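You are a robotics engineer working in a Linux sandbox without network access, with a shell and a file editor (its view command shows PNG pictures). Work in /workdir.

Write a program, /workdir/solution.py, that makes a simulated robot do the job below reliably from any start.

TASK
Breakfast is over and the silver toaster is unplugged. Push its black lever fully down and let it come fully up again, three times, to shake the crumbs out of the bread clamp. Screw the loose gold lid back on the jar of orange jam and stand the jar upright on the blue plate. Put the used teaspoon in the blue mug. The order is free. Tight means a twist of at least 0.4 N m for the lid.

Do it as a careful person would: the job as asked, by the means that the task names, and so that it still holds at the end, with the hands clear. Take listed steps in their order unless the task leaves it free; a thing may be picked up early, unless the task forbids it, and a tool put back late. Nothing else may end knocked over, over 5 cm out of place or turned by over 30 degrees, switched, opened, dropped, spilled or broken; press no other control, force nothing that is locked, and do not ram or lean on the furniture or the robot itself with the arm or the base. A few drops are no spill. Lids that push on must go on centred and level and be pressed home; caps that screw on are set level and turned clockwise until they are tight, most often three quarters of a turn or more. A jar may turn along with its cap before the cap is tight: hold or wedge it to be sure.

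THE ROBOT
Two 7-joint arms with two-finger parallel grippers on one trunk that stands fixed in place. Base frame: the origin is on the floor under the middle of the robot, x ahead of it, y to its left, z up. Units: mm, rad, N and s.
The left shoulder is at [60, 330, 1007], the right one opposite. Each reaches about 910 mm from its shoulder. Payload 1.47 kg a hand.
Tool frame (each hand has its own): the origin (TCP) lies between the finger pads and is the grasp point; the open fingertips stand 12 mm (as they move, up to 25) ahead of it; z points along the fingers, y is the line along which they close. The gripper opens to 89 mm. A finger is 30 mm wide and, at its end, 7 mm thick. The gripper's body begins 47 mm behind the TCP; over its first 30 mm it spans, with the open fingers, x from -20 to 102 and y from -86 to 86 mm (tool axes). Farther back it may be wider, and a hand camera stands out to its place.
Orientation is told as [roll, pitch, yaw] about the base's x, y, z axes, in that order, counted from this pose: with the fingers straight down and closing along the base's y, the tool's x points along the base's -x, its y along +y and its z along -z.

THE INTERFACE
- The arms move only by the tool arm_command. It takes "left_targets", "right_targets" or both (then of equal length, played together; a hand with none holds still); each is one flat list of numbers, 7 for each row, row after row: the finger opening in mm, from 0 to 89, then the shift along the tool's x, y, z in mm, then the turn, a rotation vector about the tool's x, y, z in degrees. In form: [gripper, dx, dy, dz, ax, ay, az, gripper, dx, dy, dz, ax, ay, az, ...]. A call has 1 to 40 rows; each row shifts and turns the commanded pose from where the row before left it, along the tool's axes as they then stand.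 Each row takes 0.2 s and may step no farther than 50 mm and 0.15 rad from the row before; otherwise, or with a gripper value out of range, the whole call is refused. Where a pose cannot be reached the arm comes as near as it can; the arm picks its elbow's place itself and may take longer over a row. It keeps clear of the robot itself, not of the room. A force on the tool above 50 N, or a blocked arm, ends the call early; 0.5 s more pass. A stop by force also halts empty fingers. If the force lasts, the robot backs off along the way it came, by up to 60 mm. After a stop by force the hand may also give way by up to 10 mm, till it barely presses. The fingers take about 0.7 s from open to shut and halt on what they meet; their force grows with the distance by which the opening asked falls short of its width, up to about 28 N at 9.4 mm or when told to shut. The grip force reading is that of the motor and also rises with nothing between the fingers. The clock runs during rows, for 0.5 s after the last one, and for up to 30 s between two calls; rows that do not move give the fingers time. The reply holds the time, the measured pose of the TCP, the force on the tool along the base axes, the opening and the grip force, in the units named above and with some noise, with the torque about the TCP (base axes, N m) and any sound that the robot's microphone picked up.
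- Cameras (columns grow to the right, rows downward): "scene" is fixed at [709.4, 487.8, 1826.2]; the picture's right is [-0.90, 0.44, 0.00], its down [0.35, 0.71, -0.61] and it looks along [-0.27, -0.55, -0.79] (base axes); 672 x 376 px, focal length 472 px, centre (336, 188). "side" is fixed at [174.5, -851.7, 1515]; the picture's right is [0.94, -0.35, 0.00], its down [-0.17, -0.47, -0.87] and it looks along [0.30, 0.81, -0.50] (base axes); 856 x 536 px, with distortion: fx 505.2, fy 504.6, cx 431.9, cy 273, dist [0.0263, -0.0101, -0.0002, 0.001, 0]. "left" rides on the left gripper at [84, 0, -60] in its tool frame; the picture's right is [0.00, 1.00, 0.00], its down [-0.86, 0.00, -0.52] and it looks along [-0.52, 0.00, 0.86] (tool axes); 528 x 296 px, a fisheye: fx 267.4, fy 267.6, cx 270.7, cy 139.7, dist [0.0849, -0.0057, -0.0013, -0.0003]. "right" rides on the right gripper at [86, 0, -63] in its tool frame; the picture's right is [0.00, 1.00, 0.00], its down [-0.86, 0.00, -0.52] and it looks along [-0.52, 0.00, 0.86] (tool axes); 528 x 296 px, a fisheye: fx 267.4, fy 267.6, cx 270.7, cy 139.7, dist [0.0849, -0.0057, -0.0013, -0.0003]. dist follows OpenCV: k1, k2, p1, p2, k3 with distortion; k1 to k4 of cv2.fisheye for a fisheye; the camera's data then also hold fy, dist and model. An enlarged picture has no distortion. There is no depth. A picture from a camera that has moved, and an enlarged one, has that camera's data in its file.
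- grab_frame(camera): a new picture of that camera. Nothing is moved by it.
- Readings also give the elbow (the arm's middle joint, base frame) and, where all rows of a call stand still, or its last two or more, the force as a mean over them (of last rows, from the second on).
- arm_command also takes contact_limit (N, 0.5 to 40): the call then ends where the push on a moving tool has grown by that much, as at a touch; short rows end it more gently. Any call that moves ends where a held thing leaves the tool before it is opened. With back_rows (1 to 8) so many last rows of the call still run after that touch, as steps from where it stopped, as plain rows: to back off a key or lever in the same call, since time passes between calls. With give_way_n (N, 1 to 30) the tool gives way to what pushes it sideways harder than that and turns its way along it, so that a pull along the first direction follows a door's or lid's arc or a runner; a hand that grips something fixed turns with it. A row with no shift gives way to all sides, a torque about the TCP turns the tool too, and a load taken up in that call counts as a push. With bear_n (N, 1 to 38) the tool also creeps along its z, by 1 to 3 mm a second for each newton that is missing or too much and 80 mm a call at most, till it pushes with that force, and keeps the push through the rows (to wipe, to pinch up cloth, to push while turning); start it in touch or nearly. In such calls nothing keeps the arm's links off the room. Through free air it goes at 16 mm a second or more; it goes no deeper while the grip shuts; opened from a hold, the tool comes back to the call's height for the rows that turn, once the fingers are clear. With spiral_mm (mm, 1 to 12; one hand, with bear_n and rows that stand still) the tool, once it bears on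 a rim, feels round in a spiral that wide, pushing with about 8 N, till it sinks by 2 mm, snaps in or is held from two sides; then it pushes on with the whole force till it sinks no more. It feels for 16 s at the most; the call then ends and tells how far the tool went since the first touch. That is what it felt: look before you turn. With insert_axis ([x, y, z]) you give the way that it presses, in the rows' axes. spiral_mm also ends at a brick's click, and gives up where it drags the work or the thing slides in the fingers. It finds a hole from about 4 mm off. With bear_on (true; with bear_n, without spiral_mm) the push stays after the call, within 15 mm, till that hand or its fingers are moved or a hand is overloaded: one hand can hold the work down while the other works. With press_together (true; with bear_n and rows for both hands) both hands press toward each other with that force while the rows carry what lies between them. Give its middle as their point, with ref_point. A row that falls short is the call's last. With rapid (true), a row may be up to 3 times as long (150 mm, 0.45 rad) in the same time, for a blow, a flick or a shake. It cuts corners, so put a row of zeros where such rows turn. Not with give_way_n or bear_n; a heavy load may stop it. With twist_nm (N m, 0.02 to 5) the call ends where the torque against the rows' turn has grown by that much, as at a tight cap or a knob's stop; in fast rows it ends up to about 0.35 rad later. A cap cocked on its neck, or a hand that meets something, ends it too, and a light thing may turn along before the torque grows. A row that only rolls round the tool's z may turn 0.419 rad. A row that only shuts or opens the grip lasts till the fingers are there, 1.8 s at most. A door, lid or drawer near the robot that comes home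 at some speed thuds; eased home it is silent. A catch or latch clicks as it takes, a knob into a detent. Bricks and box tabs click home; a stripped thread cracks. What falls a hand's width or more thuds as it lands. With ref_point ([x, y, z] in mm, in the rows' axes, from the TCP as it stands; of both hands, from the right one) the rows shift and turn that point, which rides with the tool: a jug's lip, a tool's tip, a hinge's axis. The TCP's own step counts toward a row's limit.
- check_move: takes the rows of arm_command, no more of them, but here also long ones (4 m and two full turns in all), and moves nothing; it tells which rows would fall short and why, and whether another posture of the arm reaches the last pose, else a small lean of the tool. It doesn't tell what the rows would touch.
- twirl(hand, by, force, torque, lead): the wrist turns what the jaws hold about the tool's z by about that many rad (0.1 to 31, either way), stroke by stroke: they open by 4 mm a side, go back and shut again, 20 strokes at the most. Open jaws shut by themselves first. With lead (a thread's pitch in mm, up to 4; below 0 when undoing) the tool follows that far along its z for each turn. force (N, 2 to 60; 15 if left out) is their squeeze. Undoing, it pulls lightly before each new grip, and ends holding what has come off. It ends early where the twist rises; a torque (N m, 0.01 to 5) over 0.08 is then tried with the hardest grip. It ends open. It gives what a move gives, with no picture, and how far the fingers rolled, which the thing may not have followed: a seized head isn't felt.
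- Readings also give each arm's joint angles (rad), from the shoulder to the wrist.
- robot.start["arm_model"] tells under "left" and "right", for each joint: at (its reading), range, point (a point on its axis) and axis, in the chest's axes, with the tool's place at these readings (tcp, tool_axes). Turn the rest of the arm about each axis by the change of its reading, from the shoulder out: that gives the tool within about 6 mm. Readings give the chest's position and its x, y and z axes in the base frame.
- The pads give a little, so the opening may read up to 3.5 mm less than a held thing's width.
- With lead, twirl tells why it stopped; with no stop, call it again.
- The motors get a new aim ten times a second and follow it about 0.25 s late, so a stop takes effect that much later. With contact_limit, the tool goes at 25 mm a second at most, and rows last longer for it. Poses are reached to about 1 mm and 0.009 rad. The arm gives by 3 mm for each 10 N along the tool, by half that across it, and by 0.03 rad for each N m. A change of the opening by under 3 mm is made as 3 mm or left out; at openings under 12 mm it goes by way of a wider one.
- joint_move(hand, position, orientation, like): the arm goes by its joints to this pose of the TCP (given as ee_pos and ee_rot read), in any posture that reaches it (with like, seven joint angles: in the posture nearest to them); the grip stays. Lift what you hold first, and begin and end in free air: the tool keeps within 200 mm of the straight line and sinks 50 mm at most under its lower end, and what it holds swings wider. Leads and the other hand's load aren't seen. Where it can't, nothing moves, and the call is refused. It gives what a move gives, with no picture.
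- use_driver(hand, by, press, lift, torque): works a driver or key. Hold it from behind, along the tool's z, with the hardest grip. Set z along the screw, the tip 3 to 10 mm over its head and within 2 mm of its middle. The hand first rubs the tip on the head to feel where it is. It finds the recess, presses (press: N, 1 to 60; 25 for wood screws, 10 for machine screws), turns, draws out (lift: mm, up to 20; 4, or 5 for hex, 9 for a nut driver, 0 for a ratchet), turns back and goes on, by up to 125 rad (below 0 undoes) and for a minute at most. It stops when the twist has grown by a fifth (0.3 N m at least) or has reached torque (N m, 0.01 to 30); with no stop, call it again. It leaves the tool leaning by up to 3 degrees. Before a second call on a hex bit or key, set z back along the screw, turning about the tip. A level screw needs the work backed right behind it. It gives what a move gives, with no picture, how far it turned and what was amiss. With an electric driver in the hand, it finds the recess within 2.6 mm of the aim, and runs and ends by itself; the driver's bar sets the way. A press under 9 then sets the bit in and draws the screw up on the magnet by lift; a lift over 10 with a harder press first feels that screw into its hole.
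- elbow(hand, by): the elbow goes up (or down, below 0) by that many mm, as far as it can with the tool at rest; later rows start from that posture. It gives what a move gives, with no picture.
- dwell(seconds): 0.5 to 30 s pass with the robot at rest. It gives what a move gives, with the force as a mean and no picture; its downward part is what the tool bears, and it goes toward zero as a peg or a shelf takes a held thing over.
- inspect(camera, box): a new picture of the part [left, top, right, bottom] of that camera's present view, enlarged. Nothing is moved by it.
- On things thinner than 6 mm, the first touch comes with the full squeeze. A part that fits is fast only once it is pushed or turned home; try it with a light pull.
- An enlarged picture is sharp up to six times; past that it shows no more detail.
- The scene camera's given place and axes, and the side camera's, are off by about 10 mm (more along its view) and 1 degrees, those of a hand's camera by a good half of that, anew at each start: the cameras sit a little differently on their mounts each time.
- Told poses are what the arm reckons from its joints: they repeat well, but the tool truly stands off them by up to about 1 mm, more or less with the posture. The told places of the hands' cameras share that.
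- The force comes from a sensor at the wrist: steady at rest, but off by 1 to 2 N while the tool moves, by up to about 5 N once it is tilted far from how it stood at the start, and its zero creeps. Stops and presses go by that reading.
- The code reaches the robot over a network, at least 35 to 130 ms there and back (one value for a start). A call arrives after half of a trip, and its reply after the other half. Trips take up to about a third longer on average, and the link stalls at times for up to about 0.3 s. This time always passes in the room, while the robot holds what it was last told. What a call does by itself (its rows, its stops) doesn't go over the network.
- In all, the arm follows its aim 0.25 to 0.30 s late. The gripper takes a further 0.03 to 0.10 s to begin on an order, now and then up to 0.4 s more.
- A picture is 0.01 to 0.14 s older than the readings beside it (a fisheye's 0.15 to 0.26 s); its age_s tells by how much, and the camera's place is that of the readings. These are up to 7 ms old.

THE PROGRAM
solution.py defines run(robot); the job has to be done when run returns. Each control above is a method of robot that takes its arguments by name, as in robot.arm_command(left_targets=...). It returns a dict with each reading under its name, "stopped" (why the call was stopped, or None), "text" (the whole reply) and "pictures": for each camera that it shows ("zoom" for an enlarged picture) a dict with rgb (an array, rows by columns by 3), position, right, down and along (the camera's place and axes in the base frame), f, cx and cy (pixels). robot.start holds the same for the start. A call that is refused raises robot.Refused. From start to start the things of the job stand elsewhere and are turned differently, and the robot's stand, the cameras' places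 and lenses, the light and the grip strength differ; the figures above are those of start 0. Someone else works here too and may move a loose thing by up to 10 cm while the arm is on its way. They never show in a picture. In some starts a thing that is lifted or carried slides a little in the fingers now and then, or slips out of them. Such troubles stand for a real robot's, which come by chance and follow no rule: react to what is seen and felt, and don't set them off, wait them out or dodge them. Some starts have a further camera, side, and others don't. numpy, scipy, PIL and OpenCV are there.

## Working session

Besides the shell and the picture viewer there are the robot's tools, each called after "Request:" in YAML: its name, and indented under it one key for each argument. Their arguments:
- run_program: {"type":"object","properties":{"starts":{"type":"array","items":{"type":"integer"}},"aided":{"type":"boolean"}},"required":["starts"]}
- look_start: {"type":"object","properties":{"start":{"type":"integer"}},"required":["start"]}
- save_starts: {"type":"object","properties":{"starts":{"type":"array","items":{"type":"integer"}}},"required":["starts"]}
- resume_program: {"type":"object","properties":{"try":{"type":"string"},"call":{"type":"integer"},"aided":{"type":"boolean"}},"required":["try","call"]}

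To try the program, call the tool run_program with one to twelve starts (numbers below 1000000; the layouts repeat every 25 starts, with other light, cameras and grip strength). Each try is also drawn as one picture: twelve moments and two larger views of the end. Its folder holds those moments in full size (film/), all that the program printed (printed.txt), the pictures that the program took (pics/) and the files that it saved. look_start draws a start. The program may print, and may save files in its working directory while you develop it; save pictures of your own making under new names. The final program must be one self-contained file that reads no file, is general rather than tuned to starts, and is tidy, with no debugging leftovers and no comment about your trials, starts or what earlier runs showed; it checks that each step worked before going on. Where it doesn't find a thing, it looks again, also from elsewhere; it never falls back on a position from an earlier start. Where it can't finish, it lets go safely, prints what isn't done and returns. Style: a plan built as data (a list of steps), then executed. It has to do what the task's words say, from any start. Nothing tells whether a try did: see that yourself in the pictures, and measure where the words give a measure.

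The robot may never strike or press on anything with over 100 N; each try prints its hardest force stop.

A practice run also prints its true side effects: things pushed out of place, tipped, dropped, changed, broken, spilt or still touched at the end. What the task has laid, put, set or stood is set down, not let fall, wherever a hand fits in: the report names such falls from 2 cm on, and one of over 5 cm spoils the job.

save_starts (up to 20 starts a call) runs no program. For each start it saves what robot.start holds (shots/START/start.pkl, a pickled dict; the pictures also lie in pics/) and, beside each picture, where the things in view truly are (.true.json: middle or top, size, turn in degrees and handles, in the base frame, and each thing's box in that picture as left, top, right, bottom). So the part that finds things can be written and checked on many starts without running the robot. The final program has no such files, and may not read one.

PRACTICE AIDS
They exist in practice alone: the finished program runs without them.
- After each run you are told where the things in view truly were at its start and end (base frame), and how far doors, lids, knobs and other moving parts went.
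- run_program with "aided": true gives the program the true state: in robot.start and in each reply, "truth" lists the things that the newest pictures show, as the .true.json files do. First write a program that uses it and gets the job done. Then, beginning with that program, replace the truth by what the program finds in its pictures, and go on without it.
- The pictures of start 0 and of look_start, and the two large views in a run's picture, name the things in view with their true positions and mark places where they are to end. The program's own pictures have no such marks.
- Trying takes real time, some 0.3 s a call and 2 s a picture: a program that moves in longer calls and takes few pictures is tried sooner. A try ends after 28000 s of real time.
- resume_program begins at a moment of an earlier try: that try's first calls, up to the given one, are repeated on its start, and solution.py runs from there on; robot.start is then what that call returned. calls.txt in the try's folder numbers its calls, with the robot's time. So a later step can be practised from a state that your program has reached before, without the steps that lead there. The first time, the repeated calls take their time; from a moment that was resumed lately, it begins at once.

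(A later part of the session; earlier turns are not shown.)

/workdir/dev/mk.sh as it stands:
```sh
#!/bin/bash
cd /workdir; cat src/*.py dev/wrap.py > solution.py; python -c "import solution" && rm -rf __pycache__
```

```bash
cd /workdir; cat src/e_outline.py src/f_plan.py
```

```text
# ---------------------------------------------------------------- finding the teaspoon and the lever

class Outline:
    """A thing with two like flanks, known by pairs of points just inside and just outside its outline.

    The pairs are (x, y, z inside, x, y, z outside) along one flank, in two parts that must both show.
    `contrast` is by how much the cue differs inside; `facing` is the side from which it can be seen.
    """

    def __init__(self, parts, cue, contrast, facing):
        flank = np.concatenate(parts).reshape(-1, 2, 3).swapaxes(0, 1)
        self.probes = np.stack([flank, flank * [1, -1, 1]], 1).reshape(-1, 3)
        self.split, self.cue, self.contrast, self.facing = len(parts[0]), cue, contrast, np.array(facing)

    def fits(self, views, places, level):
        """For each place (x, y, bearing): how clearly the views show the thing there, from 0 to 1."""
        places = np.atleast_2d(places)
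        turns = turn(np.radians(places[:, 2:]) * UP)
        points = self.probes @ turns.transpose(0, 2, 1) + np.c_[places[:, :2], np.full(len(places), level)][:, None]
        total, weight = 0.0, 0.3
        for view in views:
            values = view.sample(view.colours[self.cue], points).reshape(len(places), 2, 2, -1)
            steps = np.tanh((values[:, 0] - values[:, 1]) / self.contrast)
            steps = np.maximum((steps.mean(1) + steps.min(1)) / 2, -0.3)
            first, second = (np.maximum(part.mean(1), 0) for part in np.split(steps, [self.split], 1))
            sight = view.origin - points.mean(1)
            squarely = np.sum(sight * (turns @ self.facing), 1) > 0.6 * np.linalg.norm(sight, axis=1)
            seen = squarely * view.sample(view.clear, points).mean(1) ** 4
            total, weight = total + seen * np.sqrt(first * second), weight + seen
        return total / weight


def spoon_outlines(end, middle, neck, rim):
    """The whole spoon, its handle and the handle's sheen, with its parts at these heights; x runs toward the bowl."""
    along, arc = np.linspace(-65, 18, 16), np.radians(np.linspace(0, 125, 8))
    half, height = np.interp(along, (-60, 18), (4.5, 2.5)), np.interp(along, (-70, -30, 18), (end, middle, neck))
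    handle = np.c_[along, 0.4 * half, height, along, half + 2.5, height]
    bowl = [[48 + 19 * np.cos(a), 11.5 * np.sin(a), rim, 48 + 26.5 * np.cos(a), 18 * np.sin(a), rim] for a in arc]
    tip = [[-67, y, end, -74, y, end] for y in (1, 2.5)]
    return {"whole": Outline((handle, bowl + tip), "cool", 0.1, (0, 0, 1)),
            "handle": Outline((handle[4:], [*handle[:4], *tip]), "cool", 0.1, (0, 0, 1)),
            "sheen": Outline((handle[:8], handle[8:]), "light", 0.3, (0, 0, 1))}


def lever_outline():
    """The raised knob over its slot; x runs from the knob's middle into the toaster."""
    slot = [[14, 1.5, z, 14, 6, z] for z in range(78, 125, 8)] + [[14, y, 75.5, 14, y, 69.5] for y in (0, 1, 2)]
    knob = [[x, 13, 161, x, 19.5, 161] for x in (-4, 0, 4)]
    knob += [[-8, y, 157, -11.5, y, 153] for y in (8, 12)] + [[9, y, 162, 13, y, 166] for y in (8, 12)]
    return Outline((slot, knob), "light", -0.5, (-1, 0, 0.2))


SPOON = {"face up": spoon_outlines(2, 5, 12, 10), "face down": spoon_outlines(16, 12.5, 1.5, 1)}
LEVER, LEVER_TOP, LEVER_TRAVEL = lever_outline(), 162.0, 76.0


def spoon_fits(part, views, places, level):
    """For each place: how clearly the views show that part of the spoon there, either side up."""
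    return np.max([outlines[part].fits(views, places, level) for outlines in SPOON.values()], axis=0)


def find_spoon(views, level):
    """The middle of the spoon on the counter and the bearing of its bowl; None if it isn't seen."""
    bowls = []
    for view in views:
        grid = top_grid(view, level + 10, 3.0)
        cool = view.colours["cool"] - np.median(view.colours["cool"])
        cool = view.sample(np.minimum(cool, 0.15) * view.clear, grid)
        blob = ndimage.gaussian_filter(cool, 3) - ndimage.gaussian_filter(cool, 8)
        peaks = (blob == ndimage.maximum_filter(blob, 7)) & (blob > 0.025)
        bowls += list(grid[peaks][np.argsort(-blob[peaks])[:40], :2])
    angles = np.arange(0, 360, 4.0)
    back = -48 * np.array([heading(angle)[:2] for angle in angles])
    guesses = []
    for bowl in bowls:
        places = np.c_[bowl + back, angles]
        fits = spoon_fits("whole", views, places, level)
        guesses.append((fits.max(), places[fits.argmax()]))
    guesses.sort(key=lambda guess: -guess[0])
    peaks = [climb(lambda place: spoon_fits("whole", views, place, level)[0], place, (6, 3, 1.5, 0.5))
             for _, place in guesses[:6]]
    for place, fit in sorted(peaks, key=lambda peak: -peak[1]):
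        if fit > (0.48 if spoon_fits("sheen", views, place, level)[0] > 0.1 else 0.6):
            return at(place, level), place[2]
    return None


def find_lever(views, level, near=(750, 0), reach=(250, 450)):
    """The top of the toaster's raised knob, sought about a place; None if it isn't seen."""
    def score(xy):
        return LEVER.fits(views, [*xy, 0], level)[0]

    across = np.arange(-reach[1], reach[1], 3.0) + near[1]
    rows = np.array([np.c_[np.full(len(across), x), across, np.zeros(len(across))]
                     for x in np.arange(-reach[0], reach[0], 4.0) + near[0]])
    fits = np.concatenate([LEVER.fits(views, row, level) for row in rows])
    xy, fit = climb(score, rows.reshape(-1, 3)[fits.argmax(), :2], (2, 1, 0.4))
    return at(xy, level + LEVER_TOP) if fit > 0.4 else None

# ---------------------------------------------------------------- the counter as it is known

@dataclass
class Kitchen:
    """The counter's height, where it is bare, and where each thing stands (the lever: its top)."""
    level: float = None
    bare: cKDTree = None
    places: dict = field(default_factory=dict)
    handle_bearing: float = 0.0
    bowl_bearing: float = 0.0

    def __getitem__(self, name):
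        if name not in self.places:
            raise Failed(f"the {name} was not found")
        return self.places[name]

    def with_thing(self, name, place):
        return replace(self, places={**self.places, name: place})

    def stands_on(self, upper, lower, tolerance):
        places = [self.places.get(name) for name in (upper, lower)]
        return all(place is not None for place in places) and places[0][2] > places[1][2] and gap(*places) < tolerance

    @property
    def lid_on_jar(self):
        return self.stands_on("lid", "jar", 30)

    def on_spoon(self, along):
        """Points of the spoon, so far from its middle toward its bowl."""
        return self["spoon"] + np.multiply.outer(along, heading(self.bowl_bearing)) + 8 * UP

    def is_bare(self, spot, radius):
        probes = np.concatenate([spot + share * radius * CIRCLE[::4] for share in (0.2, 0.6, 1.0)])
        return self.bare.query(probes[:, :2])[0].max() < 20

    def bare_spots(self, radius):
        grid = itertools.product(range(380, 660, 20), range(-240, 260, 20))
        return [spot for spot in (at(xy, self.level) for xy in grid) if self.is_bare(spot, radius)]

    def blocks(self, name):
        """Upright rounded blocks (x, y, half length, half width, corner radius, top) that cover a thing."""
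        x, y, z = foot = self[name]
        if name == "lever":
            return [(x + 150, y, 100, 55, 38, z + 30), (x + 4, y, 8, 38, 8, z + 4)]
        if name == "spoon":
            return [(*point[:2], 0, 0, 15, z + 14) for point in self.on_spoon(range(-55, 56, 22))]
        blocks = [(x, y, 0, 0, ROUND[name].radius + 1, z + ROUND[name].height)]
        if name == "mug":
            blocks += [(*(foot + reach * heading(self.handle_bearing))[:2], 0, 0, 12, z + 90) for reach in (48, 66)]
            if "spoon" not in self.places:
                blocks.append((x, y, 0, 0, 55, z + 130))
        return blocks

    def room(self, balls, meets=()):
        """The least distance between balls (x, y, z, radius) and the things, other than those to be met."""
        if (balls[:, 2] - balls[:, 3]).min() < self.level - 4:
            return -np.inf
        room = np.inf
        for block in np.array([block for name in self.places if name not in meets for block in self.blocks(name)]):
            aside = np.linalg.norm(np.maximum(np.abs(balls[:, :2] - block[:2]) - block[2:4], 0), axis=1) - block[4]
            above = balls[:, 2] - block[5]
            distances = np.where(np.minimum(aside, above) > 0, np.hypot(aside, above), np.maximum(aside, above))
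            room = min(room, (distances - balls[:, 3]).min())
        return room


def find_things(views, level, bare):
    """The kitchen as these views show it."""
    kitchen = Kitchen(level, cKDTree(bare))

    def note(name, place):
        if place is not None:
            kitchen.places[name] = place

    note("plate", find_round(views, ROUND["plate"], level))
    note("mug", find_round(views, ROUND["mug"], level))
    note("lever", find_lever(views, level))
    spoon, kitchen.bowl_bearing = find_spoon(views, level) or (None, 0.0)
    note("spoon", spoon)
    if "mug" in kitchen.places:
        kitchen.handle_bearing = find_handle(views, kitchen["mug"])
    for name, heights in (("jar", (0.0,)), ("lid", (0.0, LID_CLOSED))):
        place = find_round(views, ROUND[name], *(level + height for height in heights))
        if place is not None and "plate" in kitchen.places and gap(place, kitchen["plate"]) < 70:
            place = find_round(views, ROUND[name], place[2] + PLATE_FLOOR)
        note(name, place)
    lid = kitchen.places.get("lid")
    if lid is not None and lid[2] >= level + LID_CLOSED and gap(lid, kitchen.places.get("jar", lid)) < 30:
        note("jar", lid - LID_CLOSED * UP)
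    return kitchen


def find_near(view, kitchen, name):
    """Where a view from close by shows a thing that was found before; None if it doesn't."""
    old = kitchen[name]
    if name == "lever":
        return find_lever([view], kitchen.level, old, (25, 25))
    if name == "spoon":
        place, fit = climb(lambda place: spoon_fits("handle", [view], place, old[2])[0],
                           [*old[:2], kitchen.bowl_bearing], (3, 1.5, 0.5))
        return at(place, old[2]) if fit > 0.48 else None
    xy, fit = climb(lambda xy: round_fit([view], ROUND[name], at(xy, old[2])), old[:2], (6, 3, 1.5, 0.7, 0.3))
    return at(xy, old[2]) if fit > 0.35 else None


# ---------------------------------------------------------------- choosing ways for the hands

SAFE_HEIGHT = 275.0
JAR_GRIP, LID_GRIP, HOLDER_GRIP = 80.0, 22.5, 58.0
LID_SEAT, LID_CLOSED, PLATE_FLOOR, MUG_FLOOR = 94.5, 92.0, 6.0, 7.0
STROKE, LID_PITCH = 80.0, 4.0
SPOON_OPENING = 34.0


@functools.cache
def hand_balls(opening):
    """Balls that cover the gripper and its camera, in tool axes."""
    half, links = opening / 2, 62 + 24 * opening / OPEN
    boxes = (((-15, 15), (half, half + 9), (-15, fingertip(opening))),
             ((-18, 18), (half, half + 28), (-47, -15)),
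             ((-26, 26), (0, links), (-95, -47)),
             ((45, 102), (0, 22), (-95, -47)),
             ((-55, 45), (0, 40), (-105, -82)),
             ((-45, 45), (0, 45), (-200, -105)))
    points = np.array([point for box in boxes for point in itertools.product(
        *(np.linspace(low, high, int((high - low) / 30) + 2) for low, high in box))])
    return np.c_[np.r_[points, points * [1, -1, 1]], np.zeros(2 * len(points))]


def laden(opening, grasp, points, radius=0.0):
    """Balls that cover the hand and the points that it takes hold of at this pose."""
    return np.r_[hand_balls(opening), np.c_[(np.array(points) - grasp[0]) @ grasp[1], np.full(len(points), radius)]]


@dataclass
class Leg:
    """Part of a route: the poses to pass, what rides on the tool, and the things that it may touch."""
    poses: list
    balls: np.ndarray
    meets: tuple = ()


@dataclass
class Route:
    """Legs for one arm. It swings to `entry`, in the posture `joints`, and goes straight from there on."""
    arm: Arm
    cost: float
    legs: list
    entry: tuple = None
    joints: np.ndarray = None


def hand_room(kitchen, route):
    room, last = np.inf, route.entry
    for leg in route.legs:
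        centres = np.concatenate([pos + leg.balls[:, :3] @ rot.T for pos, rot in way_through([last, *leg.poses], 35, 0.35)])
        radii = np.resize(leg.balls[:, 3], len(centres))
        room, last = min(room, kitchen.room(np.c_[centres, radii], leg.meets)), leg.poses[-1]
    return room


def choose(kitchen, routes):
    """The cheapest route that keeps clear of things and that its arm can follow; None if there is none."""
    rated = []
    for route in routes:
        chain, poses = route.arm.chain, [pose for leg in route.legs for pose in leg.poses]
        stretch = max(chain.stretch(pose) for pose in poses)
        if stretch > 718:
            continue
        route.entry = chain.drawn_in(poses[0], max(poses[0][0][2], kitchen.level + SAFE_HEIGHT))
        room = hand_room(kitchen, route)
        if room > 6:
            rated.append((route.cost + 2 * max(0, 30 - room) + max(0, stretch - 685), route, poses))
    for _, route, poses in sorted(rated, key=lambda rating: rating[0])[:60]:
        chain = route.arm.chain
        for route.joints in chain.postures(route.entry):
            passed = chain.trace(route.joints, [route.entry, *poses])
            if passed and kitchen.room(np.concatenate([chain.link_balls(joints) for joints in passed])) > 5:
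                return route
    return None


def way_to(arm, grasp):
    """The stages on the way to a grasp; the thing is looked at from each."""
    hover = backed(grasp, 110)
    return [arm.chain.drawn_in(hover, hover[0][2]), backed(grasp, 55), grasp]


def outward(arm, point):
    return bearing(point - arm.chain.shoulder)


def feeling_routes(kitchen, arms):
    """Shut fingertips straight down to a bare spot."""
    spots = sorted(kitchen.bare_spots(45), key=lambda spot: gap(spot, (500, 0)))
    for arm, spot in itertools.product(arms, spots[:40]):
        touch = spot + UP * fingertip(SHUT), pointing(outward(arm, spot))
        yield Route(arm, gap(spot, (500, 0)) / 10, [Leg([backed(touch, 30), touch], hand_balls(SHUT))])


def jar_routes(kitchen, arms, target):
    """Legs: to the jar's shoulder, with it low across to the target, and away."""
    jar, onto_plate = kitchen["jar"], target[2] > kitchen.level
    meets, lifts = (("jar", "lid", "plate"), (33, 125)) if onto_plate else (("jar",), (15, 33, 125))
    body = np.concatenate([jar + 36 * CIRCLE[::4] + z * UP for z in (0, 50, 100)])
    for arm, down, swing, lift in itertools.product(arms, (90, 70, 55, 40), range(-120, 121, 30), lifts):
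        if down < 90 and abs(swing) > 60:
            continue
        grasp, release = ((foot + JAR_GRIP * UP, pointing(outward(arm, foot) + swing, down)) for foot in (jar, target))
        height = kitchen.level + JAR_GRIP + lift
        across = [(at(pos, height), rot) for pos, rot in (grasp, release)]
        yield Route(arm, (90 - down) / 3 + abs(swing) / 10 + lift ** 2 / 100, [
            Leg(way_to(arm, grasp), hand_balls(OPEN), meets),
            Leg([*across, release], laden(72, grasp, body), meets),
            Leg([backed(release, 55)], hand_balls(OPEN), meets)])


def holder_routes(kitchen, arm):
    """The hand comes in nearly level and takes the jar by its belly."""
    jar = kitchen["jar"]
    for swing in range(-5, 66, 10):
        azimuth = outward(arm, jar) - arm.chain.side * swing
        grasp = jar + HOLDER_GRIP * UP - 6 * heading(azimuth), pointing(azimuth, 5)
        way_in = [shifted(backed(grasp, back), up * UP) for back, up in ((100, 45), (25, 25), (0, 0))]
        yield Route(arm, abs(swing - 28), [Leg(way_in, hand_balls(OPEN), ("jar", "lid"))])


def lid_routes(kitchen, arm, holding):
    """Legs: to the lid, with it to beside the jar's mouth, and through a stroke on the jar.

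    The strokes keep fingers and camera away from the other hand, which points along the bearing `holding`.
    """
    lid, jar, first = kitchen["lid"], kitchen["jar"], holding + STROKE / 2 + 5
    seat = jar + (LID_SEAT + LID_GRIP) * UP
    beside = seat + 32 * UP + 60 * heading(first), pointing(first)
    strokes = [(seat + 20 * UP, pointing(first)), (seat, pointing(first)), (seat, pointing(first - STROKE))]
    swings, meets = ((0,), ("lid", "jar")) if kitchen.lid_on_jar else (range(-175, 176, 25), ("lid",))
    for swing in swings:
        grasp = lid + LID_GRIP * UP, pointing(first + swing)
        risen = arm.chain.drawn_in(grasp, beside[0][2])
        yield Route(arm, abs(swing) / 10, [
            Leg(way_to(arm, grasp), hand_balls(OPEN), meets),
            Leg([risen, beside], laden(61, grasp, lid + 31 * CIRCLE[::4]), meets),
            Leg(strokes, hand_balls(72), ("lid", "jar"))])


def screwing_routes(kitchen, arms):
    """Routes for one hand to hold the jar where it stands and for the other to screw; None if there are none."""
    for holder, screwer in (arms, arms[::-1]):
        if gap(kitchen["jar"], screwer.chain.shoulder) > 620:
            continue
        for candidate in sorted(holder_routes(kitchen, holder), key=lambda route: route.cost):
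            if hold := choose(kitchen, [candidate]):
                holding = bearing(hold.legs[0].poses[-1][1][:, 2])
                if screw := choose(kitchen, lid_routes(kitchen, screwer, holding)):
                    return hold, screw
    return None


def route_to_work_spot(kitchen, arms):
    """A route that takes the jar to a near spot where both hands can work on it."""
    def badness(spot):
        reach = sorted(gap(spot, arm.chain.shoulder) for arm in arms)
        return gap(spot, kitchen["jar"]) + 3 * max(0, reach[1] - 580)

    for spot in sorted(kitchen.bare_spots(50), key=badness):
        if kitchen.room(np.array([[*spot + 5 * UP, 0]]), ("jar",)) < 95:
            continue
        if screwing_routes(kitchen.with_thing("jar", spot), arms):
            if route := choose(kitchen, jar_routes(kitchen, arms, spot)):
                return route
    return None


def lever_routes(kitchen, arms):
    """Legs: from where the camera sees the lever to just over it, and down its whole travel."""
    knob = kitchen["lever"]
    for arm, roll, azimuth, down in itertools.product(arms, (90, -90), (0, 15, -15), (45, 55, 38)):
        rot = pointing(azimuth, down, roll)
        touch = knob + (1 + 7 * np.sin(np.radians(down)) - 5) * heading(0) + 7 * np.cos(np.radians(down)) * UP
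        touch = backed((touch, rot), fingertip(SHUT))
        over = shifted(touch, 18 * UP)
        yield Route(arm, abs(azimuth) + abs(down - 45) + gap(knob, arm.chain.shoulder) / 20, [
            Leg([backed(over, 150), backed(over, 40)], hand_balls(SHUT)),
            Leg([over, touch, shifted(touch, -LEVER_TRAVEL * UP)], hand_balls(SHUT), ("lever",))])


def spoon_grasp(kitchen, where, rot):
    """The fingertips just over the counter, round the spoon at `where` from its middle."""
    return backed((kitchen.on_spoon(where) + (15 * abs(rot[2, 0]) - 6) * UP, rot), fingertip(22))


def spoon_routes(kitchen, arms):
    """Legs: to the spoon's handle; up, round and bowl down to beside the mug; in and away."""
    spoon, mug = kitchen["spoon"], kitchen["mug"]
    behind_fingers = hand_balls(22)[hand_balls(22)[:, 2] < -40]
    for arm, tilt, skew, swing in itertools.product(arms, (15, 8, 0), (0, 10, -10), (45, -45, 65, -65)):
        handle = outward(arm, spoon) + wrap(kitchen.bowl_bearing + 180 + skew - outward(arm, spoon))
        grasp = spoon_grasp(kitchen, -20, pointing(handle, 90 + tilt))
        with_spoon = laden(8, grasp, kitchen.on_spoon((-65, 35, 60)), 8)
        bowl_end = grasp[1].T @ (kitchen.on_spoon(70) - grasp[0])

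        azimuth = outward(arm, mug) + swing
        hanging = pointing(azimuth, 23 + tilt)
        over, inside = ((mug + ahead * heading(azimuth) + z * UP - hanging @ bowl_end, hanging)
                        for ahead, z in ((4, ROUND["mug"].height + 22), (-18, MUG_FLOOR)))
        beside = shifted(over, -125 * heading(azimuth))

        height = kitchen.level + 170
        middle = arm.chain.drawn_in(((spoon + mug) / 2, pointing(0)), height + 60)[0]
        round_about = [(at(middle, height), pointing(angle, 90 + tilt)) for angle in np.linspace(handle, azimuth, 4)]
        yield Route(arm, 2 * (15 - tilt) + 2 * abs(skew) + abs(swing) / 5 + abs(handle - azimuth) / 30, [
            Leg(way_to(arm, grasp), hand_balls(SPOON_OPENING), ("spoon",)),
            Leg([shifted(grasp, 20 * UP), arm.chain.drawn_in(grasp, height), *round_about, beside], with_spoon, ("spoon",)),
            Leg([over, inside, backed(inside, 70)], behind_fingers, ("spoon",))])


def spoon_shifting_routes(kitchen, arms, target):
    """Legs: to any part of the spoon's handle, and with it across to the target.

    A spoon that lies close to something may stay that close, but no closer.
    """
    shift, points = target - kitchen["spoon"], kitchen.on_spoon((-65, -35, 35, 60))
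    spare = [min(8, kitchen.room(np.array([[*point, 8]]), ("spoon",))) for point in points]
    for arm, where, facing, skew, down, lift in itertools.product(
            arms, (-20, 8, -32), (0, 180), (0, 20, -20, 35, -35), (90, 105, 75, 60), (10, 125)):
        grasp = spoon_grasp(kitchen, where, pointing(kitchen.bowl_bearing + facing + skew, down))
        with_spoon = laden(8, grasp, points, spare)
        yield Route(arm, abs(where + 10) / 2 + abs(skew) + abs(down - 90) / 2 + lift / 3, [
            Leg(way_to(arm, grasp), hand_balls(SPOON_OPENING), ("spoon",)),
            Leg([shifted(grasp, way) for way in (lift * UP, lift * UP + shift, shift)], with_spoon, ("spoon",))])


def route_to_lay_spoon(kitchen, arms):
    """A route that takes the spoon to an open spot, from which a hand can bring it to the mug."""
    def badness(spot):
        return gap(spot, kitchen["spoon"]) + 3 * max(0, 150 - kitchen.room(np.array([[*spot + 5 * UP, 0]]), ("spoon",)))

    for spot in sorted(kitchen.bare_spots(70), key=badness)[:45:3]:
        afterwards = kitchen.with_thing("spoon", spot)
        if choose(afterwards, spoon_routes(afterwards, arms)):
            if route := choose(kitchen, spoon_shifting_routes(kitchen, arms, spot)):
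                return route
    return None
```

```bash
cd /workdir; cat src/g_job.py src/h_main.py
```

```text
# ---------------------------------------------------------------- the job

WIDTHS = {"jar": (66, 76), "lid": (56, 64), "spoon": (1, 12)}
TIGHT_TWIST, LEAST_TURN = 0.55, 150.0
LEVER_STROKES = 3

# For the left hand; mirrored for the right one: x, y, height, azimuth, degrees down.
PARKING = (300, 430, 1280, 110, 90)
LOOKOUTS = ((400, 60, 1280, 180, 90), (400, 330, 1280, 205, 90), (520, 260, 1210, 90, 90),
            (600, 300, 1260, 0, 55), (560, 20, 1260, -25, 55))
LOOKOUT_SHIFTS = ((0, 0, 0, 0, 0), (-30, 50, 0, 15, 0), (20, -40, -30, -15, 0), (-40, 100, -20, 0, -10))


def screwed(pose, degrees):
    """The pose of a hand that has turned the lid so far down its thread."""
    return pose[0] - degrees / 360 * LID_PITCH * UP, turn(-np.radians(degrees) * UP) @ pose[1]


class Job:
    """What the robot knows and has done so far, and the steps that it can take."""

    def __init__(self, robot):
        readings = dict(robot.start)
        self.robot = robot
        self.arms = [Arm(robot, readings, name) for name in ("left", "right")]
        self.kitchen = Kitchen()
        self.mounts = {arm.name: np.zeros(6) for arm in self.arms}
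        self.felt_level = None
        self.setbacks, self.missed_at = 0, {}
        self.lid_tightened = self.spoon_let_go = False
        self.lid_turned = self.lever_strokes = 0

    # ------------------------------------------------------------ looking

    def look(self, arm):
        height, width = self.robot.start["pictures"][arm.name]["rgb"].shape[:2]
        box = [int(0.21 * width), int(0.07 * height), int(0.815 * width), int(0.91 * height)]
        arm.rest(1)
        view = View(self.robot.inspect(camera=arm.name, box=box)["pictures"]["zoom"], arm)
        view.mount(self.mounts[arm.name])
        return view

    def survey(self):
        """Look over the counter with both hands, from other places after each setback, and find everything."""
        views, shift = [], np.array(LOOKOUT_SHIFTS[self.setbacks % len(LOOKOUT_SHIFTS)])
        self.kitchen.places.clear()
        self.go_to(self.arms[0], PARKING)
        for arm in self.arms[::-1]:
            for lookout in LOOKOUTS:
                with contextlib.suppress(Failed):
                    self.go_to(arm, lookout + shift)
                    views.append(self.look(arm))
            self.go_to(arm, PARKING)
        if self.felt_level is None:
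            self.take_in(views)
            self.feel_counter()
        self.take_in(views)

    def take_in(self, views):
        self.mounts, level, bare = calibrate(views, self.felt_level)
        self.kitchen = find_things(views, level, bare)

    def feel_counter(self):
        route = self.plan(feeling_routes(self.kitchen, self.arms), "a bare spot")
        arm, touch = route.arm, route.legs[0].poses[-1]
        self.set_out(route, SHUT)
        if not arm.feel(shifted(touch, -10 * UP), 3, 2) or abs(arm.pos[2] - touch[0][2]) > 8:
            raise Failed("the counter was not felt where it was seen")
        self.felt_level = arm.pos[2] - fingertip(SHUT) - 0.5
        self.withdraw()

    def miss(self, name):
        """A close look doesn't show a thing: a setback, unless a new survey has since found it right there again."""
        place, before = self.kitchen[name], self.missed_at.get(name)
        if before is None or gap(place, before) > 8:
            self.missed_at[name] = place
            raise Failed(f"the {name} is not seen where it was")

    def find_again(self, arm, name, tolerance=15.0):
        """Look at a thing from where the hand is, and note its place; it must be near where it was."""
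        new = find_near(self.look(arm), self.kitchen, name)
        if new is None or gap(new, self.kitchen[name]) > tolerance:
            self.miss(name)
        else:
            self.kitchen.places[name] = new
        return self.kitchen[name]

    def see_in_place(self, arm, name):
        """From so close that only part of a round thing shows: check that it is still in its place."""
        view, foot = self.look(arm), self.kitchen[name]
        if (rim_fit(view, foot) if name == "mug" else round_fit([view], ROUND[name], foot)) < 0.2:
            self.miss(name)

    # ------------------------------------------------------------ moving

    def go_to(self, arm, place):
        x, y, z, azimuth, down = place
        pose = np.array([x, arm.chain.side * y, z], float), pointing(arm.chain.side * azimuth, down)
        if np.linalg.norm(arm.pos - pose[0]) < 5:
            return
        postures = list(arm.chain.postures(pose))
        if not postures:
            raise Failed(f"the {arm.name} arm has no posture for that place")
        arm.swing(pose, min(postures, key=lambda joints: np.abs(joints - arm.joints).sum()))

    def plan(self, routes, purpose):
        route = choose(self.kitchen, routes)
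        if route is None:
            raise Failed(f"there is no clear way to {purpose}")
        return route

    def set_out(self, route, opening):
        arm = route.arm
        arm.grip(opening)
        try:
            arm.swing(route.entry, route.joints)
        except Failed:
            self.go_to(arm, LOOKOUTS[2])
            arm.swing(route.entry, route.joints)
        arm.move(route.legs[0].poses[0])

    def reach(self, route, name, opening=OPEN):
        """Come up to a thing in stages, and look at each whether it is still there."""
        arm, planned = route.arm, self.kitchen[name]
        self.set_out(route, opening)
        for pose in route.legs[0].poses[1:]:
            if arm.feel(shifted(pose, self.find_again(arm, name) - planned), 4):
                raise Failed(f"the hand touched something on its way to the {name}")

    def take(self, route, name, seen_by=None):
        self.reach(route, seen_by or name)
        self.see_in_place(route.arm, seen_by or name)
        self.grasp(route.arm, name)

    def grasp(self, arm, name):
        """Grip with the full force, yet so that the fingers would not run on into a thing that slips."""
        low, high = WIDTHS[name]
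        if not low < arm.grip(max(SHUT, low - 8)) < high:
            raise Failed(f"the fingers missed the {name}")

    def release(self, arm, opening=OPEN):
        """Open the fingers. The way back to free air now leads along them, and up."""
        arm.load = None
        arm.grip(opening)
        clear = backed(arm.aim, 55)
        arm.trail = [arm.chain.drawn_in(clear, max(clear[0][2], self.kitchen.level + SAFE_HEIGHT)), clear]

    def put_back(self, arm):
        """Take the load back along its way, and set it down where it was picked up."""
        picked, *way = arm.trail[arm.load.picked:] or [arm.aim]
        arm.move(*way[::-1], step=12)
        arm.feel(shifted(picked, -3 * UP), 3, 2)

    def withdraw(self):
        """Leave everything standing safely, and park both hands."""
        for arm in sorted(self.arms, key=lambda arm: arm.load is not None):
            if arm.load:
                opening = min(OPEN, arm.load.width + 25)
                with contextlib.suppress(Failed):
                    if arm.has_load:
                        self.put_back(arm)
                self.release(arm, opening)
            elif arm.width > arm.opening + 1:
                arm.grip(min(OPEN, arm.width + 25))
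            for pose in arm.trail[::-1]:
                with contextlib.suppress(Failed):
                    arm.move(pose)
            with contextlib.suppress(Failed):
                self.go_to(arm, PARKING)
            arm.grip(OPEN)

    def take_jar(self, route):
        self.take(route, "jar", "lid" if self.kitchen.lid_on_jar else "jar")
        route.arm.take_up("jar")

    def take_spoon(self, route):
        """Pinch the handle with the fingertips just clear of the counter."""
        arm = route.arm
        self.reach(route, "spoon", SPOON_OPENING)
        arm.move(shifted(arm.aim, 3 * UP))
        arm.grip(22)
        if not arm.feel(shifted(arm.aim, -10 * UP), 3, 1.5):
            raise Failed("the counter was not felt beside the spoon")
        arm.move(shifted(arm.aim, 0.7 * UP))
        self.grasp(arm, "spoon")
        arm.take_up("spoon")

    def set_down(self, route, onto=None):
        """Carry the load low and slowly along a route, and set it down by feel."""
        arm, (risen, over, down) = route.arm, route.legs[1].poses
        arm.move(level_with(arm.aim, risen), over, step=12)
        if onto:
            self.see_in_place(arm, onto)
        if not arm.feel(shifted(down, -6 * UP), 3, 2):
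            raise Failed(f"the {arm.load.name} found nothing to rest on")
        self.release(arm, min(OPEN, arm.width + 20))

    # ------------------------------------------------------------ steps

    def make_room_for_jar(self):
        route = route_to_work_spot(self.kitchen, self.arms)
        if route is None:
            raise Failed("there is no spot where both hands can work on the jar")
        self.take_jar(route)
        self.set_down(route)

    def serve_jar(self):
        route = self.plan(jar_routes(self.kitchen, self.arms, self.kitchen["plate"] + PLATE_FLOOR * UP), "the plate")
        self.take_jar(route)
        self.set_down(route, onto="plate")

    def screw_on_lid(self):
        """One hand holds the jar on the counter; the other sets the lid on it and turns it."""
        routes = screwing_routes(self.kitchen, self.arms)
        if routes is None:
            raise Failed("the hands can't both get at the jar")
        hold, screw = routes
        arm, holder, seat = screw.arm, hold.arm, screw.legs[2].poses[1]
        if self.kitchen.lid_on_jar:
            self.take(hold, "jar")
            self.take(screw, "lid")
            arm.take_up("lid")
        else:
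            self.take(screw, "lid")
            arm.take_up("lid")
            arm.move(*screw.legs[1].poses, step=30)
            self.take(hold, "jar")
            jar, closing = self.kitchen["jar"], holder.pose[1][:, 1]
            neck = jar + closing * (closing @ (holder.pos - jar)), arm.aim[1]
            arm.move(level_with(neck, arm.aim), level_with(neck, shifted(seat, 22 * UP)), step=25)
            self.lid_turned = 0.0
        self.start_thread(arm, seat)
        try:
            self.tighten_lid(arm, (at(arm.aim[0], seat[0][2]), seat[1]))
        finally:
            self.release(arm, 72)

    def turn_lid(self, arm, degrees):
        """Turn the lid clockwise along its thread. True if the twist stopped it on the way."""
        start = arm.aim
        stopped = arm.play([screwed(start, part) for part in np.linspace(0, degrees, 17)[1:]], twist_nm=0.2)
        self.lid_turned += wrap(bearing(start[1][:, 0]) - bearing(arm.pose[1][:, 0]))
        return bool(stopped)

    def start_thread(self, arm, seat):
        """Lower the lid on the neck, feel round if it stays on the rim, turn it under a push, and try a pull."""
        unloaded = arm.read("force")
        for _ in range(3):
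            arm.feel(level_with(arm.aim, shifted(seat, -12 * UP)), 9, 2)
            if arm.pos[2] > seat[0][2] + 2.5:
                arm.rest(5, bear_n=10, spiral_mm=7)
                arm.ease(unloaded)
            start, turned = (arm.aim[0], seat[1]), self.lid_turned
            arm.play(way_through([arm.aim, shifted(start, -3.5 * UP)], 2, 0.09))
            jammed = self.turn_lid(arm, STROKE / 2)
            if (not jammed or self.lid_turned > LEAST_TURN) and arm.pull(9) < unloaded[2] - 2.5:
                arm.load = None
                return
            arm.play(way_through([arm.aim, start, shifted(start, 6 * UP)], 2, 0.09))
            self.lid_turned = turned
        raise Failed("the lid does not catch the jar's thread")

    def tighten_lid(self, arm, seat):
        """Turn the lid in strokes till it stops, then little by little till the twist is enough."""
        snug = False
        for _ in range(10):
            arm.grip(72)
            arm.move(shifted(seat, -min(self.lid_turned / 360, 1) * LID_PITCH * UP))
            arm.rest(2)
            unloaded, start = arm.read("ft_torque")[2], arm.aim
            self.grasp(arm, "lid")
            if snug:
                break
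            snug = self.turn_lid(arm, STROKE)
        if not snug or self.lid_turned < LEAST_TURN:
            raise Failed("the lid does not run down its thread as it should")
        for degrees in np.arange(1.5, STROKE / 2, 1.5):
            arm.play([screwed(start, degrees)] * 3)
            if arm.read("ft_torque")[2] - unloaded > TIGHT_TWIST:
                self.lid_tightened = True
                return
        raise Failed("the lid's twist stays too low")

    def work_lever(self):
        """Push the lever to its end stop, go up with it, and see that it is back at the top."""
        route = self.plan(lever_routes(self.kitchen, self.arms), "the lever")
        arm, planned = route.arm, self.kitchen["lever"]
        self.set_out(route, SHUT)
        shift = self.find_again(arm, "lever") - planned
        lookout, way_back = arm.aim, list(arm.trail)
        near, over, _, bottom = (shifted(pose, shift) for pose in route.legs[0].poses[1:] + route.legs[1].poses)
        while self.lever_strokes < LEVER_STROKES:
            arm.move(near)
            unloaded = arm.read("force")[2]
            if arm.feel(over, 4) or arm.feel(bottom, 12):
                raise Failed("the hand met something before the lever was down")
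            for depth in range(3, 19, 3):
                arm.play([shifted(bottom, -depth * UP)])
                if arm.read("force")[2] - unloaded > 8:
                    break
            if abs(arm.pos[2] - bottom[0][2]) > 7:
                raise Failed("the lever's end stop was not felt")
            arm.move(over, step=15)
            arm.move(near, lookout)
            arm.trail = list(way_back)
            self.find_again(arm, "lever", 4)
            self.lever_strokes += 1

    def make_room_for_spoon(self):
        route = route_to_lay_spoon(self.kitchen, self.arms)
        if route is None:
            raise Failed("there is no way to bring the spoon out in the open")
        self.take_spoon(route)
        self.set_down(route)

    def put_spoon_in_mug(self):
        route = self.plan(spoon_routes(self.kitchen, self.arms), "the spoon and the mug")
        arm, (over, inside, _) = route.arm, route.legs[2].poses
        self.take_spoon(route)
        arm.move(level_with(arm.aim, route.legs[1].poses[0]), *route.legs[1].poses[1:], step=30)
        self.see_in_place(arm, "mug")
        arm.move(over, step=25)
        arm.feel(shifted(inside, -5 * UP), 2.5, 3)
        if arm.pos[2] > inside[0][2] + 25:
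            raise Failed("the spoon did not reach the mug's bottom")
        self.see_in_place(arm, "mug")
        self.release(arm, 22)
        self.spoon_let_go = True

    # ------------------------------------------------------------ what holds now

    def lid_is_tight(self):
        return self.lid_tightened and self.kitchen.lid_on_jar

    def jar_has_room(self):
        with contextlib.suppress(Failed):
            return self.lid_is_tight() or screwing_routes(self.kitchen, self.arms) is not None
        return False

    def jar_is_served(self):
        return self.kitchen.stands_on("jar", "plate", 25)

    def lever_is_worked(self):
        return self.lever_strokes >= LEVER_STROKES

    def spoon_has_room(self):
        with contextlib.suppress(Failed):
            return self.spoon_is_in_mug() or choose(self.kitchen, spoon_routes(self.kitchen, self.arms)) is not None
        return False

    def spoon_is_in_mug(self):
        return self.spoon_let_go and "mug" in self.kitchen.places and "spoon" not in self.kitchen.places


# ---------------------------------------------------------------- the plan

@dataclass(frozen=True)
class Step:
    """What is to be done, how, how to tell that it holds, and what must hold before."""
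    what: str
    do: Callable
    holds: Callable
    needs: tuple = ()

    def is_due(self, job):
        return not self.holds(job) and all(need(job) for need in self.needs)


PLAN = [
    Step("stand the jar where both hands reach it", Job.make_room_for_jar, Job.jar_has_room),
    Step("screw the lid on the jar", Job.screw_on_lid, Job.lid_is_tight, (Job.jar_has_room,)),
    Step("stand the jar on the blue plate", Job.serve_jar, Job.jar_is_served, (Job.lid_is_tight,)),
    Step("push the toaster's lever down three times", Job.work_lever, Job.lever_is_worked),
    Step("lay the teaspoon where a hand can take it", Job.make_room_for_spoon, Job.spoon_has_room),
    Step("put the teaspoon in the blue mug", Job.put_spoon_in_mug, Job.spoon_is_in_mug, (Job.spoon_has_room,)),
]
TRIES = 5


def run(robot):
    """Look, take the first step of the plan that doesn't hold yet, and look again, till none is left."""
    job, tries = Job(robot), collections.Counter()
    while job.setbacks < TRIES * len(PLAN):
        try:
            job.survey()
            step = next((step for step in PLAN if tries[step] < TRIES and step.is_due(job)), None)
            if step is None:
                break
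            tries[step] += 1
            step.do(job)
        except (Failed, robot.Refused) as setback:
            print(f"Setback: {setback}")
            job.setbacks += 1
        job.withdraw()
    undone = [step.what for step in PLAN if not step.holds(job)]
    print("Not done: " + "; ".join(undone) if undone else "The job is done.")
```

```bash
cd /workdir; cat dev/wrap.py; echo -----; cat dev/force_drop.py; echo -----; cat dev/lg.sh; ls; ls dev; dev/mk.sh; wc -l solution.py
```

```text
# ======================= dev wrapper
import sys, pickle, time, traceback
_run = run
TRUTH = {}
NAMES = dict(lid='lid', jar='apricot jam jar', mug='mug blue_top', plate='side plate_top', spoon='teaspoon', lever='toaster lever')
def _true(name):
    t = TRUTH.get(NAMES[name])
    if t is None: return None
    return np.array(t['handles'][0] if name == 'lever' else t.get('centre', t.get('top')), float)
def _err(name, p):
    t = _true(name)
    return None if p is None else (p.round(1).tolist() if t is None else f"{p.round(1).tolist()} err {(p - t)[:2].round(1).tolist()}")
class Proxy:
    def __init__(s, robot): s._r = robot; s.start = robot.start; s.Refused = robot.Refused; s.n = 0
    def __getattr__(s, name):
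        f = getattr(s._r, name)
        def call(**kw):
            s.n += 1
            try: r = f(**kw)
            except s.Refused as e:
                print(f'#{s.n} {name} REFUSED {e}'); raise
            for t in r.get('truth', []): TRUTH[t['name'] + ('_top' if 'top' in t else '')] = t
            h = kw.get('hand') or kw.get('camera') or ('left' if 'left_targets' in kw else 'right')
            if h + '_ee_pos' in r:
                opts = {k: v for k, v in kw.items() if not k.endswith('_targets') and k not in ('hand', 'position', 'orientation', 'like')}
                extra = [x for x in r['text'].split('\n') if x and not x.startswith(('left_', 'right_', 'chest', 't:', 'truth'))]
                print(f"#{s.n} {r['t']:.0f}s {name[:3]} {h[0]} {len(kw.get(h + '_targets', [])) // 7} {opts or ''} p{r[h + '_ee_pos']} F{r[h + '_force']} T{r[h + '_ft_torque']} w{r[h + '_width']}", 'STOP ' + r['stopped'] if r['stopped'] else '', ('| ' + ' '.join(extra)[:300]) if extra else '')
            else: print(f'#{s.n} {name} {h}')
            return r
        return call
SHOTS = []
TRIES = 4
def _patch():
    look = Job.look
    def look2(self, arm):
        v = look(self, arm); v.n = self.robot.n; self.last = v
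        SHOTS.append(dict(n=v.n, hand=arm.name, pose=arm.pose, width=arm.width, mount=self.mounts[arm.name], truth=dict(TRUTH), kitchen=(self.kitchen.level, dict(self.kitchen.places), self.kitchen.bowl_bearing)))
        return v
    Job.look = look2
    sip = Job.see_in_place
    def sip2(self, arm, name):
        try: sip(self, arm, name)
        finally: print('== inplace', name, round(rim_fit(self.last, self.kitchen[name]) if name == 'mug' else round_fit([self.last], ROUND[name], self.kitchen[name]), 2))
    Job.see_in_place = sip2
    g = globals(); ft, fn = find_things, find_near
    def ft2(*a):
        k = ft(*a); print('== SURVEY level', round(k.level, 1), 'bowl', round(k.bowl_bearing), 'handle', k.handle_bearing)
        for n, p in k.places.items(): print('==    ', n, _err(n, p))
        return k
    def fn2(views, k, name):
        p = fn(views, k, name); print('== near', name, _err(name, p)); return p
    g.update(find_things=ft2, find_near=fn2)
    for i, st in enumerate(PLAN):
        def do(job, st=st):
            print('== STEP', st.what); st.do(job); print('== STEP OK')
        PLAN[i] = replace(st, do=do)
class Tee:
    def __init__(s): s.f = open('log.txt', 'w', buffering=1); s.o = sys.stdout
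    def write(s, x):
        s.f.write(x)
        if x.startswith(('Setback', 'Not done', 'The job')): s.o.write(x[:160] + '\n')
    def flush(s): pass
def run(robot):
    sys.stdout = Tee(); _patch()
    for h in ('left', 'right'): robot.start.setdefault('pictures', {}).setdefault(h, {'rgb': np.zeros((296, 528, 3))})
    try: _run(Proxy(robot))
    except Exception: traceback.print_exc(file=sys.stdout); raise
    finally: pickle.dump(SHOTS, open('shots.pkl', 'wb'))
-----

del PLAN[:4]
TRIES = 7
_rng = np.random.default_rng()
_drop = dict(left=3, at=None)
_take_up, _play = Arm.take_up, Arm.play
def take_up2(self, name):
    _take_up(self, name); _drop['at'] = _rng.uniform(30, 520) if _drop['left'] else None; _drop['went'] = 0
def play2(self, poses, **options):
    if not (self.load and _drop['at']) or options: return _play(self, poses, **options)
    last = self.aim
    for i, p in enumerate(poses):
        _drop['went'] += np.linalg.norm(p[0] - last[0]) + 40 * np.linalg.norm(turn_between(last[1], p[1])); last = p
        if _drop['went'] > _drop['at']:
            rows = []
            for k, (pos, rot) in enumerate(poses[:i + 2]):
                rows += [self.opening if k < i else 22., *(self.aim[1].T @ (pos - self.aim[0])), *np.degrees(turn_between(self.aim[1], rot))]
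                self.aim = pos, rot
            self.readings.update(self.robot.arm_command(**{f"{self.name}_targets": [float(x) for x in rows]}))
            _drop['at'] = None; _drop['left'] -= 1; self.opening = 0.; _play(self, [self.aim] * 3); self.aim = self.pose
            return f"FORCED DROP at {self.pos}"
    return _play(self, poses)
Arm.take_up, Arm.play = take_up2, play2
_survey = Job.survey
def survey2(self):
    _survey(self); t = TRUTH.get('teaspoon'); print('Setback-no: spoon', t['centre'], t['yaw'], t.get('tilt'), 'found' if 'spoon' in self.kitchen.places else 'NOT FOUND')
Job.survey = survey2
-----
#!/bin/bash
# lg.sh RUN FROM TO [W]
R=$(ls -d /workdir/runs/$1* | tail -1)
sed -n "${2:-1},${3:-99999}p" $R/log.txt | grep -v -E "inspect| joi |arm [lr] 1  p.*w88" | sed -E 's/\| (right|left) joints allow[^]]*\]//; s/stopped in row ([0-9]+) \([a-z]+ hand\)/r\1/; s/the force on the tool changed by as much as was asked.*/touch/; s/; the commanded pose.*//; s/, /,/g' | cut -c1-${4:-220}
dev
pics
runs
shots
solution.py
src
start0
ctx.sh
data.py
e1.py
e2.py
e3.py
e4.py
e5.py
e6.py
e7.py
e8.py
exp63.py
force_drop.py
force_lid.py
force_spoon.py
hold.py
kin.py
lg.sh
lib0.py
lid.sh
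log.sh
m.png
m1.png
m2.png
mk.sh
mm.py
mont.py
only_spoon.py
ov.py
rect.py
sh.py
show.py
summ.py
surv.py
t_bare.py
t_cal.py
t_dbg.py
t_dbg2.py
t_jar.py
t_lv.py
t_lv0.py
t_lv1.py
t_mug.py
t_mug2.py
t_mug3.py
t_mug4.py
t_mugmove.py
t_plan.py
t_prof.py
t_round.py
t_sp.py
t_sp0.py
t_sp1.py
t_sp2.py
t_sp3.py
t_sp4.py
t_sp5.py
t_sp55.py
t_sp55b.py
t_spd.py
t_spk.py
t_spl.py
t_sv.py
wrap.py
1454 solution.py
```

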